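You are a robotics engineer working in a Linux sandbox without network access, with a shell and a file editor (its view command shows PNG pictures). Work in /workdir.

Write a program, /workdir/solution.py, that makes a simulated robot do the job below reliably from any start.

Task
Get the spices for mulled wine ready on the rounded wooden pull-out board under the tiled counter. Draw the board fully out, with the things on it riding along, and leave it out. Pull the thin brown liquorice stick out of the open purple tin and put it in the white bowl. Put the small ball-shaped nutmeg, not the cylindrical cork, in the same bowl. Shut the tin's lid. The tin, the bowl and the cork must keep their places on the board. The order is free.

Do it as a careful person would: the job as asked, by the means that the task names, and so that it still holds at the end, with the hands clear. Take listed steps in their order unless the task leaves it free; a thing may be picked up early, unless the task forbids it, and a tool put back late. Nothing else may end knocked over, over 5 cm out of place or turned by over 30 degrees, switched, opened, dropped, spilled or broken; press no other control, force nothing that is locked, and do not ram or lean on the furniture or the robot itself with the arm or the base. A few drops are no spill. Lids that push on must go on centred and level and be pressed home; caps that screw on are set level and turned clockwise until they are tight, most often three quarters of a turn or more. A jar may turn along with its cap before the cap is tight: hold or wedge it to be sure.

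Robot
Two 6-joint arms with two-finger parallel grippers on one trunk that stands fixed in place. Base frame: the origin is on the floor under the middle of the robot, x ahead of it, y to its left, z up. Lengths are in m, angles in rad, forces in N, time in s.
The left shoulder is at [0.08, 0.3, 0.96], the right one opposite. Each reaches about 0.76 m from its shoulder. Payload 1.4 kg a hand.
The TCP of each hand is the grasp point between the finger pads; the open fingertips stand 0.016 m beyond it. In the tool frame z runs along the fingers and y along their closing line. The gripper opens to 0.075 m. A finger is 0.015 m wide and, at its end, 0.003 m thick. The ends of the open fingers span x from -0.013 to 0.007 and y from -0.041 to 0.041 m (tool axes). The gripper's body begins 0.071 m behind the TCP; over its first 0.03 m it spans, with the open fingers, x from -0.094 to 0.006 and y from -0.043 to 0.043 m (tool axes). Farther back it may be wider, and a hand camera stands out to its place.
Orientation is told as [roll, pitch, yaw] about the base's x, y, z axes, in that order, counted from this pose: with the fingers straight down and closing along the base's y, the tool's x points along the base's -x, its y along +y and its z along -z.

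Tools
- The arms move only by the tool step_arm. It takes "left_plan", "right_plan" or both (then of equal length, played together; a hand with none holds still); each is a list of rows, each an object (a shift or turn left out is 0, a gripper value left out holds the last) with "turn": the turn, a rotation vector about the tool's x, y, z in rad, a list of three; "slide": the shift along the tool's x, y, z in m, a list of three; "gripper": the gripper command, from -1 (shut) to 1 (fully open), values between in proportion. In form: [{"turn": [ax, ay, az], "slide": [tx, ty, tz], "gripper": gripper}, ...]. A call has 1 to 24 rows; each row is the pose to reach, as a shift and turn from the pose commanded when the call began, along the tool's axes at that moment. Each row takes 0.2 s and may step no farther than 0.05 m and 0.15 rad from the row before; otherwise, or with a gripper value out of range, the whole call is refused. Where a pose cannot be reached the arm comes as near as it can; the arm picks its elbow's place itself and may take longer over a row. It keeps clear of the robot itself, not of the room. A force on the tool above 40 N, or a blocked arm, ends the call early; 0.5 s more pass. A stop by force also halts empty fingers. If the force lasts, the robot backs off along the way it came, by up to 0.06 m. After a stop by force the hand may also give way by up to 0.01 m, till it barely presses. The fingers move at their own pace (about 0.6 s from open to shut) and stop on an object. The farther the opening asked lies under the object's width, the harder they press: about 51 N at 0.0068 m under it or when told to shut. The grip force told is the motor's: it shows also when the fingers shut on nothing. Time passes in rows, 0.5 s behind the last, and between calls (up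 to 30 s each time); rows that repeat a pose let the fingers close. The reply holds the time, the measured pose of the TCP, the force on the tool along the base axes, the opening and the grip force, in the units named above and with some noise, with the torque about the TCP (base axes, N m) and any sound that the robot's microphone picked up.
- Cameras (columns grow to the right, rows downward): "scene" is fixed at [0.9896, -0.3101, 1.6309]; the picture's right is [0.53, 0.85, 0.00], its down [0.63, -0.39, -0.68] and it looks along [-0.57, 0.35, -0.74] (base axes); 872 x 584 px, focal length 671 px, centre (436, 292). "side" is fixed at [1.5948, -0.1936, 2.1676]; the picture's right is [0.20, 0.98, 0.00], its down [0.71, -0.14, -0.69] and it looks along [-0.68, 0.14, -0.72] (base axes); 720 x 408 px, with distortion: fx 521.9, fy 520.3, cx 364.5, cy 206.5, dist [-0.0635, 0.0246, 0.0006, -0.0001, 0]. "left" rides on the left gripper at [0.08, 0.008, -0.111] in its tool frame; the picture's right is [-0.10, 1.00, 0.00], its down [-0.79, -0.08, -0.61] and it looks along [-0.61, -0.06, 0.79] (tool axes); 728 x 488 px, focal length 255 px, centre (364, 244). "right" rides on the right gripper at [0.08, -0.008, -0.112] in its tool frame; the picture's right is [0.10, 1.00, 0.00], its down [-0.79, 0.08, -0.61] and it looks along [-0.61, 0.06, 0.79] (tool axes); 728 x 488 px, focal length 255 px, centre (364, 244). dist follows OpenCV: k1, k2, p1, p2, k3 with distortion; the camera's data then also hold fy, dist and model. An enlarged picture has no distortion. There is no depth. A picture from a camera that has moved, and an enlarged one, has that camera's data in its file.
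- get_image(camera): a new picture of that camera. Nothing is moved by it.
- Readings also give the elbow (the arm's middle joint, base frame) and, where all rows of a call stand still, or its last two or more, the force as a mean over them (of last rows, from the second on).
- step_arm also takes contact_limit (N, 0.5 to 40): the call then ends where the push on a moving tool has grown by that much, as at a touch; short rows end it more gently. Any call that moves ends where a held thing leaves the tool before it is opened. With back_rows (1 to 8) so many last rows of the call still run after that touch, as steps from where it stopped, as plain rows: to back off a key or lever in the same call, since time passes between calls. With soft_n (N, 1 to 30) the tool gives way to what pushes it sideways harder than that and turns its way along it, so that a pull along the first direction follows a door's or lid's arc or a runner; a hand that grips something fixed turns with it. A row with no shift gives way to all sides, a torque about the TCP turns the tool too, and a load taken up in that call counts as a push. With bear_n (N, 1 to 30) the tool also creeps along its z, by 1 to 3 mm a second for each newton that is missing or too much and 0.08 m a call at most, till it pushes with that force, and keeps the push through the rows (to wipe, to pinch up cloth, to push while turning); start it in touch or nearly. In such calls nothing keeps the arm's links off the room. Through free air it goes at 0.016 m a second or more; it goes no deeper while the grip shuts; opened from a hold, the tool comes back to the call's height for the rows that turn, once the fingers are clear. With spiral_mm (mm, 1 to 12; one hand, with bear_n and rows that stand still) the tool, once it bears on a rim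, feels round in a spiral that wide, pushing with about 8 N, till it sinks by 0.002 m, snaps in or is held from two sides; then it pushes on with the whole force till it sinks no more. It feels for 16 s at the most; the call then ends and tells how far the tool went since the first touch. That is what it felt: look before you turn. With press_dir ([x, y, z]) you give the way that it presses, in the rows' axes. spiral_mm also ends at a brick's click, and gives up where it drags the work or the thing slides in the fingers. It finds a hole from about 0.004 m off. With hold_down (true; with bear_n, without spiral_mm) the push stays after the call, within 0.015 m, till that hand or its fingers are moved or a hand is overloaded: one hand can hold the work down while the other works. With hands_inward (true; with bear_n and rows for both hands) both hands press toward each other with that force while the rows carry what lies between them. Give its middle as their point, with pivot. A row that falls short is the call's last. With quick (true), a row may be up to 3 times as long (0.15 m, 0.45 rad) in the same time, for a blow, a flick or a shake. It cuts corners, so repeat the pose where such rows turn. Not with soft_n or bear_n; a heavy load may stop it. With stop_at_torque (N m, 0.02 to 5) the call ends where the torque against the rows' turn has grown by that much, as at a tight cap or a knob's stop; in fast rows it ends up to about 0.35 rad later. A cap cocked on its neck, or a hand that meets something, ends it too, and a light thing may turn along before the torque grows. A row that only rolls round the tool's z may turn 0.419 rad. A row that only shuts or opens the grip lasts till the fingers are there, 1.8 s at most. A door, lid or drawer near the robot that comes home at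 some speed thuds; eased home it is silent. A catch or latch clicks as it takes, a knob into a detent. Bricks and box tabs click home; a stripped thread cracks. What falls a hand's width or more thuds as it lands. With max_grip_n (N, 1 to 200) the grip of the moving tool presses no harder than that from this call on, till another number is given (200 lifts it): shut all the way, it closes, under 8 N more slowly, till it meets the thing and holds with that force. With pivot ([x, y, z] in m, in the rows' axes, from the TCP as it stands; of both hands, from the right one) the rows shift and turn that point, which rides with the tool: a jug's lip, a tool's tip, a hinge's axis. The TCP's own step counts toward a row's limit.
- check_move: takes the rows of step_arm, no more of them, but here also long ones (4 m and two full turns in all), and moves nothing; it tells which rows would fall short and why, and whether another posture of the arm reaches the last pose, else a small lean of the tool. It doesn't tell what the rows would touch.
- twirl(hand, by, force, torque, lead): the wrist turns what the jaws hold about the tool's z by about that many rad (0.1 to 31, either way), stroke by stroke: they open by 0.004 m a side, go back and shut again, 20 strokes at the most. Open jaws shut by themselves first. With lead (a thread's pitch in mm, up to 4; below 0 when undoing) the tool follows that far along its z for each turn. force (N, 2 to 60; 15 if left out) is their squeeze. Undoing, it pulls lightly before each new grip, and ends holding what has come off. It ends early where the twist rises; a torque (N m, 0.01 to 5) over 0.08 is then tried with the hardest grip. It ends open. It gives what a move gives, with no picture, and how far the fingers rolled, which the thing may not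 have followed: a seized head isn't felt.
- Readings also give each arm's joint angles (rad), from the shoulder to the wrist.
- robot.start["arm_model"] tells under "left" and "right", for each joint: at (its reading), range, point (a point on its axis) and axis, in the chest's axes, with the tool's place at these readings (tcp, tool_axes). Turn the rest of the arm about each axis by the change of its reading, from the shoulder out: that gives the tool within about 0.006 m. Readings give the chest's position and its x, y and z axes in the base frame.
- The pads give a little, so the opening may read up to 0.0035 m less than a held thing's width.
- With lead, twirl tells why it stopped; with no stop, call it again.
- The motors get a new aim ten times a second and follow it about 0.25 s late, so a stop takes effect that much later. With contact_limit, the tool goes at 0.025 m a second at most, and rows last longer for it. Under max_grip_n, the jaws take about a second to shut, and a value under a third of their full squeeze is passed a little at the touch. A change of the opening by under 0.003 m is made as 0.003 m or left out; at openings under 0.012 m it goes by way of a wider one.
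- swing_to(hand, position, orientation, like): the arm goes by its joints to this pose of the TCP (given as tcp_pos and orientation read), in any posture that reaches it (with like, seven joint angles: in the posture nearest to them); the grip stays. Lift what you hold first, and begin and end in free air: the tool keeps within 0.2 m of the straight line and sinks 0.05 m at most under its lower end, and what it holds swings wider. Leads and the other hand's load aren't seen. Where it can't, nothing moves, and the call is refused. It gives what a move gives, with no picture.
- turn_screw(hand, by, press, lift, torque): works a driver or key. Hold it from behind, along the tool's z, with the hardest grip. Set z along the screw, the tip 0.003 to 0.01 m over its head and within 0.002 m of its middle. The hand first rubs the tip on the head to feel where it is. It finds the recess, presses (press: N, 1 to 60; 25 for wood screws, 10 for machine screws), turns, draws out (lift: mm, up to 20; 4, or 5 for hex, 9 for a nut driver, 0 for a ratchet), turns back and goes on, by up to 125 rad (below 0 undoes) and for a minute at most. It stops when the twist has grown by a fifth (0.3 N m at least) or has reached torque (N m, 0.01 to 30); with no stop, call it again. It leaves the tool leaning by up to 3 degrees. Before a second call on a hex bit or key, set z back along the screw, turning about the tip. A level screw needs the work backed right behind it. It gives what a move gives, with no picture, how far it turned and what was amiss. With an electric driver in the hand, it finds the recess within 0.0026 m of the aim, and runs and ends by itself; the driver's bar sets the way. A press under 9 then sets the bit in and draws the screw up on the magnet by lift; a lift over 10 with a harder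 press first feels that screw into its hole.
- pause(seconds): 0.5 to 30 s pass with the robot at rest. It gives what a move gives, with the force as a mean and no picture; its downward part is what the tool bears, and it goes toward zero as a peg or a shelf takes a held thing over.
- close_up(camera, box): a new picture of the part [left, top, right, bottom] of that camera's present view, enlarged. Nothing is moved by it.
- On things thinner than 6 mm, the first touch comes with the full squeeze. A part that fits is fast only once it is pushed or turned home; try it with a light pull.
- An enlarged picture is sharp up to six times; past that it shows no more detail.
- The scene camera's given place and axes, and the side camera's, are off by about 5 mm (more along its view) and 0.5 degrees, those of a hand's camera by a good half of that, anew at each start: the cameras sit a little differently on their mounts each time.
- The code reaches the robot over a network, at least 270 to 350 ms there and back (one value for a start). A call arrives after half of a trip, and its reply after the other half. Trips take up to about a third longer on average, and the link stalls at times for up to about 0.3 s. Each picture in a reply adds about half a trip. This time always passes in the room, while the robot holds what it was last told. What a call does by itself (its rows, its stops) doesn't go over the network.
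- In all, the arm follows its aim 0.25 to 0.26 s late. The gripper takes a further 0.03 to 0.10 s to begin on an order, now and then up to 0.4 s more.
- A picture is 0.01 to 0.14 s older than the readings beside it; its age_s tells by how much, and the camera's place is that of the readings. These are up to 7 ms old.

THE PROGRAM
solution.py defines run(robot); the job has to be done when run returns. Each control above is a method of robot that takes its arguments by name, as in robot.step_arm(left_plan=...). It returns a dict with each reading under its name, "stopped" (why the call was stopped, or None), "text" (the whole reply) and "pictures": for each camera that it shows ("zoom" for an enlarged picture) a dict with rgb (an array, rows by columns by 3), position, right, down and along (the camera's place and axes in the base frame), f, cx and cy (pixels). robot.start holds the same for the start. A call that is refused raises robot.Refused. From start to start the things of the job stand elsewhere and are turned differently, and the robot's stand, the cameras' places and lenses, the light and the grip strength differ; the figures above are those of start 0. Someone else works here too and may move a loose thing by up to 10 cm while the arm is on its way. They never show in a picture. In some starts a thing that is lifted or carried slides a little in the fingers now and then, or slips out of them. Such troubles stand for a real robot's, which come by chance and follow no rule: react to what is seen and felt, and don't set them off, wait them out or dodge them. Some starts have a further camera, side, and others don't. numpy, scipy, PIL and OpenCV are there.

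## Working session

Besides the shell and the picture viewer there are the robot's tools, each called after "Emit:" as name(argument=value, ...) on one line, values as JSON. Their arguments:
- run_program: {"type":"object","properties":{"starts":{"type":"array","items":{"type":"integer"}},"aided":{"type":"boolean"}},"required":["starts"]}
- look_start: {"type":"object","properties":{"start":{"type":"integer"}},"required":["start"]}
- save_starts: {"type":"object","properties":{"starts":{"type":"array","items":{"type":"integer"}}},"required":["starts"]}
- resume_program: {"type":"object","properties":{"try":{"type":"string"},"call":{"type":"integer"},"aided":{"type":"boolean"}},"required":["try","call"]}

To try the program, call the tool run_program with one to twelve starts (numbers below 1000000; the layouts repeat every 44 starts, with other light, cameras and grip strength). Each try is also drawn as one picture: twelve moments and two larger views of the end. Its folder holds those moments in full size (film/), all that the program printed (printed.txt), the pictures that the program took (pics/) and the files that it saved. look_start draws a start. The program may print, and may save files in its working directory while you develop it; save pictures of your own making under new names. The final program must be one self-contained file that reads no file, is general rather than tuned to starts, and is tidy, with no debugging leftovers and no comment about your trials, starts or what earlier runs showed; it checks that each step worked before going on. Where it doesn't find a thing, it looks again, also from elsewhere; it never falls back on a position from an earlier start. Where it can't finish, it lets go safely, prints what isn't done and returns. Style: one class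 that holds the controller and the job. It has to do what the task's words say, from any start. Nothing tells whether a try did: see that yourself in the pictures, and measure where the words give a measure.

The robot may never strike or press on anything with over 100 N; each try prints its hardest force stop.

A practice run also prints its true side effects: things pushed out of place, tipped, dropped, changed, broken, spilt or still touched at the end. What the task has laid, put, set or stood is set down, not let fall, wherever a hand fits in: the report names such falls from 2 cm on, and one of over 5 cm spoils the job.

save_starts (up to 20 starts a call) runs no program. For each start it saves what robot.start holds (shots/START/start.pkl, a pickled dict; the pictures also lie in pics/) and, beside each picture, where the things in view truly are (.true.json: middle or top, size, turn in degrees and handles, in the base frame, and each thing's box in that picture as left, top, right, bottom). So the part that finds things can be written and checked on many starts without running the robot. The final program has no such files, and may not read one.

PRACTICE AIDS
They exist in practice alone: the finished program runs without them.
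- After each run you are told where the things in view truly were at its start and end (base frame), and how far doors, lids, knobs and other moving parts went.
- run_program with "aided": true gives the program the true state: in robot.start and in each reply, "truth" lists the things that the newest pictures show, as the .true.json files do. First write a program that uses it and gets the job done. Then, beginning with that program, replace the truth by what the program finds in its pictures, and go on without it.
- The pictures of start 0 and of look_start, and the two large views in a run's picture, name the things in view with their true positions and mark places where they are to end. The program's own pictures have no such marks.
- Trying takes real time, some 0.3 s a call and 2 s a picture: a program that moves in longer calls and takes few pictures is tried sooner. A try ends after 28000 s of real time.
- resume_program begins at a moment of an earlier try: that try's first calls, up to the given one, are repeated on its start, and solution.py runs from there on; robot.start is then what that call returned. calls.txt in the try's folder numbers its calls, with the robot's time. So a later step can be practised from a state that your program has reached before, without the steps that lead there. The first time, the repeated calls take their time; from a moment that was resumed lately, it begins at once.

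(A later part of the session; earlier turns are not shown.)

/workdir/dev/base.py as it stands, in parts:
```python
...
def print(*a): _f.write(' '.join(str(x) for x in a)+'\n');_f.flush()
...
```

Emit:
run_program(starts=[402,403,404,405,406,407,408,409])

```text
start 402: the program ran to its end; ended at 334 s after 199 calls; force stops 0; side effects: none; picture: runs/087_start402/film.png
truly, at the start (base frame, m): pull-out board middle [0.834, 0.179, 0.786], slid to 0.05 (shut 0.0, open 0.2); liquorice root middle [0.663, 0.065, 0.809], turned -45.0 degrees; soup bowl middle [0.702, -0.094, 0.83], turned -45.0 degrees; nutmeg middle [0.613, -0.006, 0.809], turned -123.0 degrees; sweet tin lid middle [0.612, 0.014, 0.918], turned to 110.0 degrees (shut 0.0, open 110.0); sweet tin middle [0.667, 0.069, 0.832], turned 135.0 degrees
truly, at the end (base frame, m): pull-out board middle [0.728, 0.073, 0.786], slid to 0.1999 (shut 0.0, open 0.2); liquorice root middle [0.598, -0.194, 0.818], turned 178.0 degrees; soup bowl middle [0.596, -0.2, 0.83], turned -45.0 degrees; nutmeg middle [0.585, -0.212, 0.813], turned -140.0 degrees; sweet tin lid middle [0.565, -0.04, 0.868], turned to -0.0 degrees (shut 0.0, open 110.0); spark button middle [0.226, 0.841, 0.916], slid to -0.0 (shut 0.0, open 0.004)
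truly, parts that move: pull-out board slides from 0 (shut) to 200 (open) mm: 50 at the start, 50 to 200 on the way, 199.9 at the end; sweet tin lid turns from 0 (shut) to 110 (open) degrees: 110 at the start, -0 to 110 on the way, -0 at the end; spark button slides from 0 (shut) to 4 (open) mm: -0 at the start, -0 to -0 on the way, -0 at the end
Done.

start 403: the program ran to its end; ended at 388 s after 216 calls; force stops 0; side effects: none; picture: runs/087_start403/film.png
truly, at the start (base frame, m): pull-out board middle [0.905, 0.179, 0.786], slid to 0.05 (shut 0.0, open 0.2); liquorice root middle [0.625, 0.174, 0.809], turned -45.0 degrees; soup bowl middle [0.732, -0.069, 0.83], turned 46.0 degrees; nutmeg middle [0.556, 0.094, 0.809], turned 109.0 degrees; sweet tin lid middle [0.574, 0.123, 0.918], turned to 110.0 degrees (shut 0.0, open 110.0); sweet tin middle [0.629, 0.177, 0.832], turned 135.0 degrees
truly, at the end (base frame, m): pull-out board middle [0.799, 0.073, 0.786], slid to 0.1999 (shut 0.0, open 0.2); liquorice root middle [0.626, -0.165, 0.816], turned 29.0 degrees; soup bowl middle [0.626, -0.175, 0.83], turned 46.0 degrees; nutmeg middle [0.65, -0.175, 0.813], turned 39.0 degrees; sweet tin lid middle [0.525, 0.073, 0.868], turned to -0.0 degrees (shut 0.0, open 110.0)
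truly, parts that move: pull-out board slides from 0 (shut) to 200 (open) mm: 50 at the start, 50 to 200 on the way, 199.9 at the end; sweet tin lid turns from 0 (shut) to 110 (open) degrees: 110 at the start, -0 to 110 on the way, -0 at the end; spark button slides from 0 (shut) to 4 (open) mm: -0 at the start, -0 to -0 on the way, -0 at the end
Done.

start 404: the program ran to its end; ended at 330 s after 196 calls; force stops 0; side effects: none; picture: runs/087_start404/film.png
truly, at the start (base frame, m): pull-out board middle [0.799, 0.215, 0.786], slid to 0.05 (shut 0.0, open 0.2); liquorice root middle [0.635, 0.093, 0.809], turned -45.0 degrees; soup bowl middle [0.674, -0.066, 0.83], turned -45.0 degrees; nutmeg middle [0.498, 0.1, 0.809], turned -132.0 degrees; sweet tin lid middle [0.584, 0.042, 0.918], turned to 110.0 degrees (shut 0.0, open 110.0); sweet tin middle [0.639, 0.097, 0.832], turned 135.0 degrees
truly, at the end (base frame, m): pull-out board middle [0.693, 0.109, 0.786], slid to 0.1999 (shut 0.0, open 0.2); liquorice root middle [0.566, -0.184, 0.819], turned 25.0 degrees; soup bowl middle [0.568, -0.172, 0.83], turned -45.0 degrees; nutmeg middle [0.562, -0.17, 0.813], turned -135.0 degrees; sweet tin lid middle [0.537, -0.009, 0.868], turned to -0.0 degrees (shut 0.0, open 110.0); spark button middle [0.191, 0.877, 0.916], slid to -0.0 (shut 0.0, open 0.004)
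truly, parts that move: pull-out board slides from 0 (shut) to 200 (open) mm: 50 at the start, 50 to 200 on the way, 199.9 at the end; sweet tin lid turns from 0 (shut) to 110 (open) degrees: 110 at the start, -0 to 110 on the way, -0 at the end; spark button slides from 0 (shut) to 4 (open) mm: -0 at the start, -0 to -0 on the way, -0 at the end
Done.

start 405: the program ran to its end; ended at 326 s after 197 calls; force stops 0; side effects: none; picture: runs/087_start405/film.png
truly, at the start (base frame, m): pull-out board middle [0.834, 0.179, 0.786], slid to 0.05 (shut 0.0, open 0.2); liquorice root middle [0.569, 0.159, 0.809], turned -45.0 degrees; soup bowl middle [0.641, -0.048, 0.83], turned 41.0 degrees; nutmeg middle [0.535, 0.078, 0.809], turned -46.0 degrees; sweet tin lid middle [0.518, 0.108, 0.918], turned to 110.0 degrees (shut 0.0, open 110.0); sweet tin middle [0.573, 0.163, 0.832], turned 135.0 degrees
truly, at the end (base frame, m): pull-out board middle [0.728, 0.073, 0.786], slid to 0.1999 (shut 0.0, open 0.2); liquorice root middle [0.534, -0.148, 0.818], turned -41.0 degrees; soup bowl middle [0.535, -0.154, 0.83], turned 41.0 degrees; nutmeg middle [0.528, -0.163, 0.813], turned -44.0 degrees; sweet tin lid middle [0.471, 0.059, 0.868], turned to -0.0 degrees (shut 0.0, open 110.0); spark button middle [0.226, 0.841, 0.916], slid to -0.0 (shut 0.0, open 0.004)
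truly, parts that move: pull-out board slides from 0 (shut) to 200 (open) mm: 50 at the start, 50 to 200 on the way, 199.9 at the end; sweet tin lid turns from 0 (shut) to 110 (open) degrees: 110 at the start, -0 to 110 on the way, -0 at the end; spark button slides from 0 (shut) to 4 (open) mm: -0 at the start, -0 to -0 on the way, -0 at the end
Done.

start 406: the program ran to its end; ended at 260 s after 155 calls; force stops 0; side effects: none; picture: runs/087_start406/film.png
truly, at the start (base frame, m): pull-out board middle [0.834, 0.109, 0.786], slid to 0.05 (shut 0.0, open 0.2); liquorice root middle [0.593, 0.065, 0.809], turned -45.0 degrees; soup bowl middle [0.657, -0.131, 0.83], turned 122.0 degrees; nutmeg middle [0.491, 0.026, 0.809], turned 95.0 degrees; sweet tin lid middle [0.541, 0.014, 0.918], turned to 110.0 degrees (shut 0.0, open 110.0); sweet tin middle [0.596, 0.069, 0.832], turned 135.0 degrees; cork middle [0.787, -0.094, 0.821], turned -45.0 degrees
truly, at the end (base frame, m): pull-out board middle [0.728, 0.003, 0.786], slid to 0.1999 (shut 0.0, open 0.2); liquorice root middle [0.546, -0.236, 0.816], turned -17.0 degrees; soup bowl middle [0.551, -0.237, 0.83], turned 122.0 degrees; nutmeg middle [0.551, -0.219, 0.813], turned 45.0 degrees; sweet tin lid middle [0.493, -0.035, 0.868], turned to -0.0 degrees (shut 0.0, open 110.0); spark button middle [0.226, 0.771, 0.916], slid to -0.0 (shut 0.0, open 0.004); small burner knob middle [0.294, 0.839, 0.917], turned to 0.0 degrees (shut 0.0, open 160.0)
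truly, parts that move: pull-out board slides from 0 (shut) to 200 (open) mm: 50 at the start, 50 to 200 on the way, 199.9 at the end; sweet tin lid turns from 0 (shut) to 110 (open) degrees: 110 at the start, -0 to 110 on the way, -0 at the end; spark button slides from 0 (shut) to 4 (open) mm: -0 at the start, -0 to -0 on the way, -0 at the end; small burner knob turns from 0 (shut) to 160 (open) degrees: 0 at the start, 0 to 0 on the way, 0 at the end
Done.

start 407: the program ran to its end; ended at 257 s after 154 calls; force stops 0; side effects: none; picture: runs/087_start407/film.png
truly, at the start (base frame, m): pull-out board middle [0.763, 0.179, 0.786], slid to 0.05 (shut 0.0, open 0.2); liquorice root middle [0.566, 0.091, 0.809], turned -45.0 degrees; soup bowl middle [0.605, -0.068, 0.83], turned -45.0 degrees; nutmeg middle [0.476, 0.043, 0.809], turned 128.0 degrees; sweet tin lid middle [0.515, 0.04, 0.918], turned to 110.0 degrees (shut 0.0, open 110.0); sweet tin middle [0.57, 0.095, 0.832], turned 135.0 degrees; cork middle [0.761, -0.068, 0.821], turned -45.0 degrees
truly, at the end (base frame, m): pull-out board middle [0.657, 0.073, 0.786], slid to 0.1999 (shut 0.0, open 0.2); liquorice root middle [0.5, -0.177, 0.817], turned 27.0 degrees; soup bowl middle [0.499, -0.174, 0.83], turned -45.0 degrees; nutmeg middle [0.486, -0.165, 0.814], turned -178.0 degrees; sweet tin lid middle [0.466, -0.01, 0.868], turned to -0.0 degrees (shut 0.0, open 110.0); spark button middle [0.156, 0.841, 0.916], slid to -0.0 (shut 0.0, open 0.004)
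truly, parts that move: pull-out board slides from 0 (shut) to 200 (open) mm: 50 at the start, 50 to 200 on the way, 199.9 at the end; sweet tin lid turns from 0 (shut) to 110 (open) degrees: 110 at the start, -0 to 110 on the way, -0 at the end; spark button slides from 0 (shut) to 4 (open) mm: -0 at the start, -0 to -0 on the way, -0 at the end
Done.

start 408: the program ran to its end; ended at 329 s after 193 calls; force stops 0; side effects: none; picture: runs/087_start408/film.png
truly, at the start (base frame, m): pull-out board middle [0.834, 0.179, 0.786], slid to 0.05 (shut 0.0, open 0.2); liquorice root middle [0.556, 0.173, 0.809], turned -45.0 degrees; soup bowl middle [0.626, -0.039, 0.83], turned 73.0 degrees; nutmeg middle [0.498, 0.079, 0.809], turned 158.0 degrees; sweet tin lid middle [0.504, 0.121, 0.918], turned to 110.0 degrees (shut 0.0, open 110.0); sweet tin middle [0.559, 0.176, 0.832], turned 135.0 degrees
truly, at the end (base frame, m): pull-out board middle [0.728, 0.073, 0.786], slid to 0.1999 (shut 0.0, open 0.2); liquorice root middle [0.531, -0.144, 0.817], turned -53.0 degrees; soup bowl middle [0.52, -0.145, 0.83], turned 73.0 degrees; nutmeg middle [0.519, -0.154, 0.813], turned 152.0 degrees; sweet tin lid middle [0.457, 0.071, 0.868], turned to -0.0 degrees (shut 0.0, open 110.0); spark button middle [0.226, 0.841, 0.916], slid to -0.0 (shut 0.0, open 0.004); sweet tin middle [0.457, 0.07, 0.832], turned 135.0 degrees
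truly, parts that move: pull-out board slides from 0 (shut) to 200 (open) mm: 50 at the start, 50 to 200 on the way, 199.9 at the end; sweet tin lid turns from 0 (shut) to 110 (open) degrees: 110 at the start, -0 to 110 on the way, -0 at the end; spark button slides from 0 (shut) to 4 (open) mm: -0 at the start, -0 to -0 on the way, -0 at the end
Done.

start 409: the program ran to its end; ended at 329 s after 196 calls; force stops 0; side effects: none; picture: runs/087_start409/film.png
truly, at the start (base frame, m): pull-out board middle [0.834, 0.179, 0.786], slid to 0.05 (shut 0.0, open 0.2); liquorice root middle [0.648, 0.08, 0.809], turned -45.0 degrees; soup bowl middle [0.708, -0.094, 0.83], turned 141.0 degrees; nutmeg middle [0.584, 0.026, 0.809], turned -57.0 degrees; sweet tin lid middle [0.597, 0.029, 0.918], turned to 110.0 degrees (shut 0.0, open 110.0); sweet tin middle [0.652, 0.083, 0.832], turned 135.0 degrees
truly, at the end (base frame, m): pull-out board middle [0.728, 0.073, 0.786], slid to 0.1999 (shut 0.0, open 0.2); liquorice root middle [0.606, -0.191, 0.819], turned 172.0 degrees; soup bowl middle [0.602, -0.2, 0.83], turned 141.0 degrees; nutmeg middle [0.598, -0.209, 0.813], turned -90.0 degrees; sweet tin lid middle [0.547, -0.022, 0.868], turned to -0.0 degrees (shut 0.0, open 110.0)
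truly, parts that move: pull-out board slides from 0 (shut) to 200 (open) mm: 50 at the start, 50 to 200 on the way, 199.9 at the end; sweet tin lid turns from 0 (shut) to 110 (open) degrees: 110 at the start, -0 to 110 on the way, -0 at the end; spark button slides from 0 (shut) to 4 (open) mm: -0 at the start, -0 to -0 on the way, -0 at the end
Done.
```

```bash
cd /workdir/runs; python3 - <<'EOF'
import cv2,glob,numpy as np
r='086_start390/pics/'
a=[cv2.resize(cv2.imread(r+f),(436,292)) for f in('141_right.png','150_right.png','158_right.png','170_right.png')]
ims=[]
for d in sorted(glob.glob('08[67]_start*'),key=lambda p:p[-3:])[-12:]:
    f=sorted(glob.glob(d+'/film/*'));f=[x for x in f if 'left' not in x and 'right' not in x][-1]
    im=cv2.resize(cv2.imread(f),(872,584))[200:584,230:803];im=cv2.resize(im,(436,292));cv2.putText(im,d[-3:],(5,25),0,.8,(0,255,255),2);ims.append(im)
print(f)
cv2.imwrite('/workdir/dev/a.png',np.vstack([np.hstack(a)]+[np.hstack(ims[k:k+4]) for k in range(0,12,4)]))
EOF
cat 08[4-7]_start*/printed.txt | sort | uniq -c; cd /workdir; cmp solution.py dev/n/job_v18.py && echo "solution is v18"; grep -nE "open\(|pickle|truth|import |#" solution.py
```

```text
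087_start409/film/11_329s.png
     44 Done.
      1 the right hand doesn't hold the nutmeg
solution is v18
7:from itertools import product
9:import cv2
10:import numpy as np
11:from numpy.linalg import inv, norm
12:from scipy.ndimage import map_coordinates
13:from scipy.spatial import ConvexHull
14:from scipy.spatial.transform import Rotation
25:# Sections through the hand, in tool axes: z, least x, greatest x, and the thickness or the half width.
35:# The furniture and the vessels. Their frames lie in the board's top, with x toward the board's front.
46:# The loose things as capsules along their frame's x: half length and radius; then the opening that takes them.
53:# The ways in which a surface may outshine a brown thing on it, as weights of log red, green and blue.
55:# The evidence that a thing needs on each surface, and how much less will do where it is known to lie.
241:        self.laid = {}  # For each thing that has been lifted: where it was then set down, if it was.
248:    # Kinematics
296:    # The models of the room and of the arms
380:    # Planning
507:    # Motion
629:    # Seeing
976:    # The job
```

View /workdir/dev/a.png

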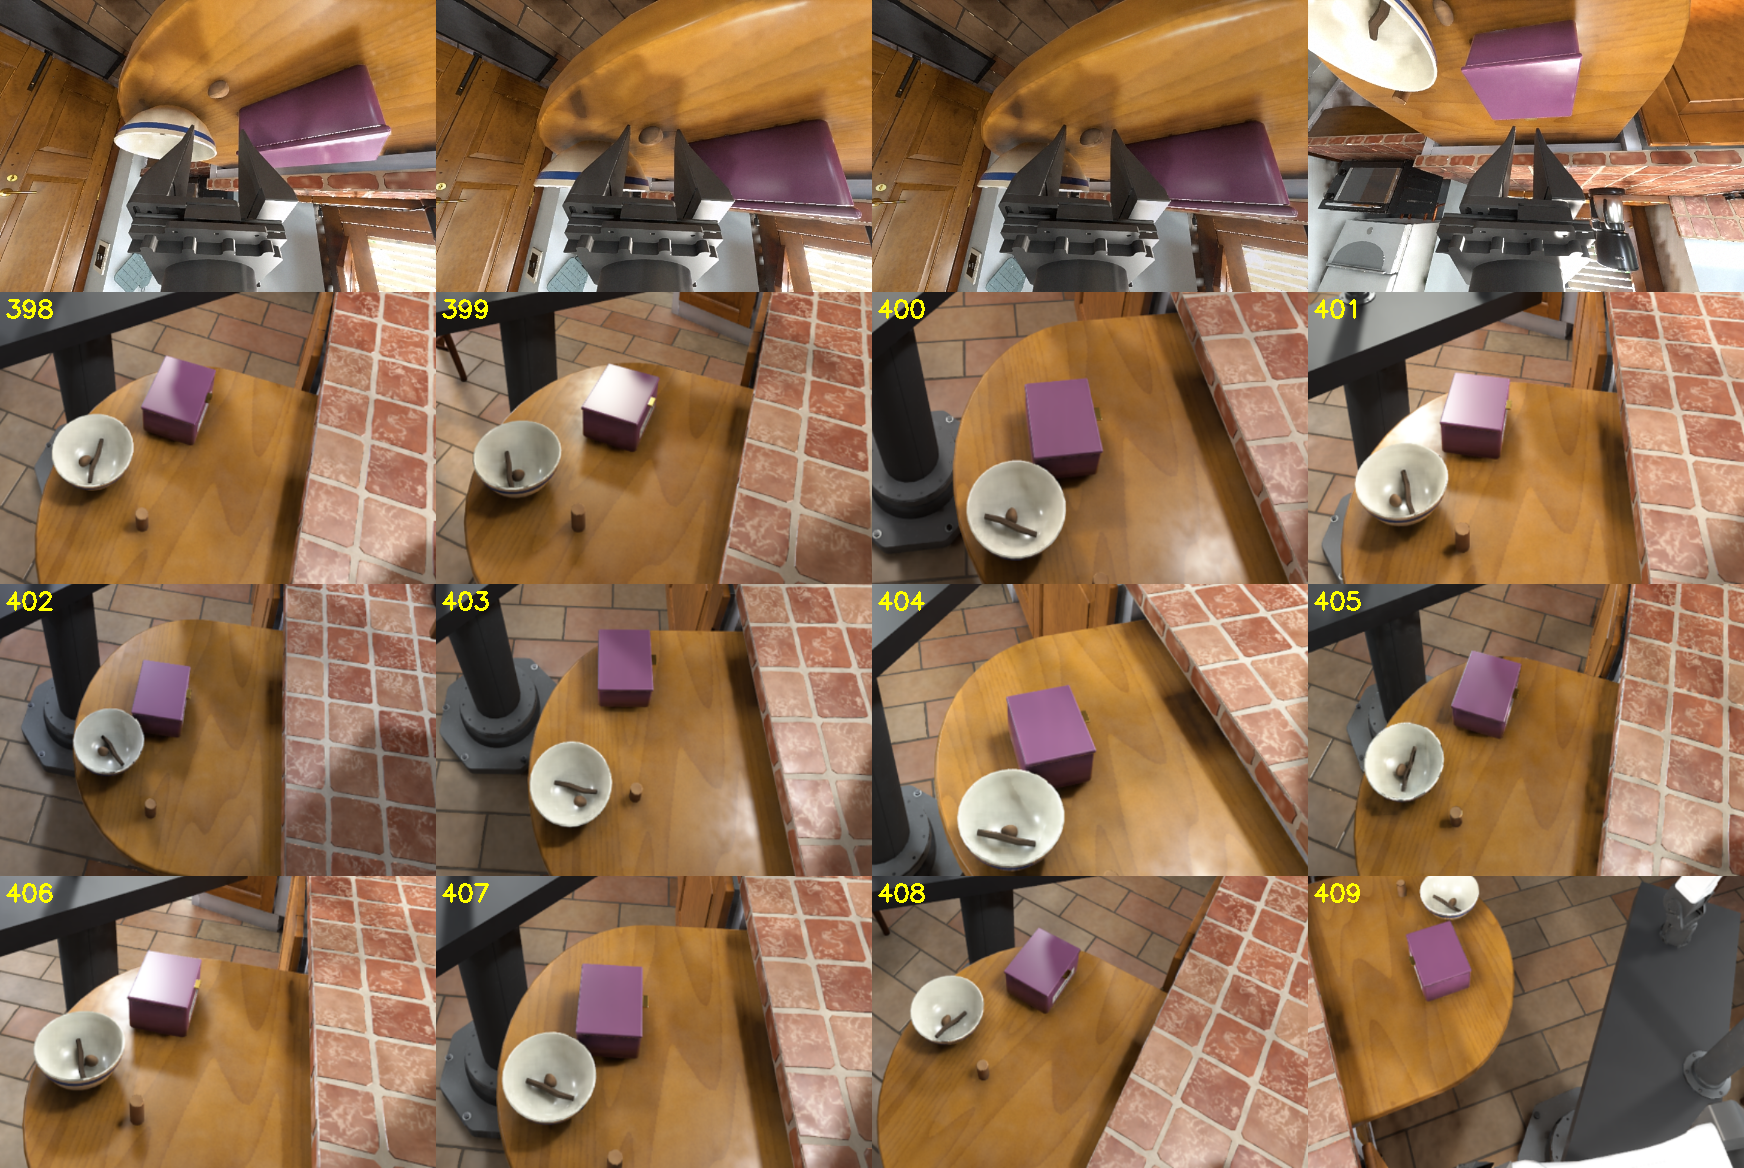

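```bash
cd /workdir && cmp solution.py dev/n/job_v18.py && echo same && python3 -m py_compile solution.py && echo compiles && wc -l solution.py && grep -n "^class \|^def \|^import \|^from " solution.py; grep -n "open(\|pickle\|imwrite\|imread\|\"truth\"\|np.load\|np.save" solution.py | head
```

```text
same
compiles
1311 solution.py
7:from itertools import product
9:import cv2
10:import numpy as np
11:from numpy.linalg import inv, norm
12:from scipy.ndimage import map_coordinates
13:from scipy.spatial import ConvexHull
14:from scipy.spatial.transform import Rotation
61:def pose(place=(0, 0, 0), axes=np.eye(3)):
68:def turn(axis, angle):
73:def turn_vector(frame):
77:def pointing(heading, tilt, lean=0.0):
82:def apply(frame, points):
86:def unit(vector):
90:def least_step(slopes, miss):
95:def strain(joints):
100:def grid(*values):
105:def resample(path, strides, count):
111:def lathe(profile, count=36):
117:def rounded_box(half, heights, radius=0.0065):
122:def swell(points, radius):
127:def box_distance(points, centre, half):
132:def hull_distance(points, corners):
138:def border(half, height):
144:def skin(corners, spacing):
156:def finger_blocks(opening):
161:def hand_blocks():
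166:def make_view(picture):
178:def project(view, points):
183:def sample(image, pixels, layer=None):
190:def cover(view, parts, grow=0):
200:def outline(view, parts, hues, others=()):
219:def contrast(view, pixels, normals, hues, reach):
226:class Job:
1310:def run(robot):
```

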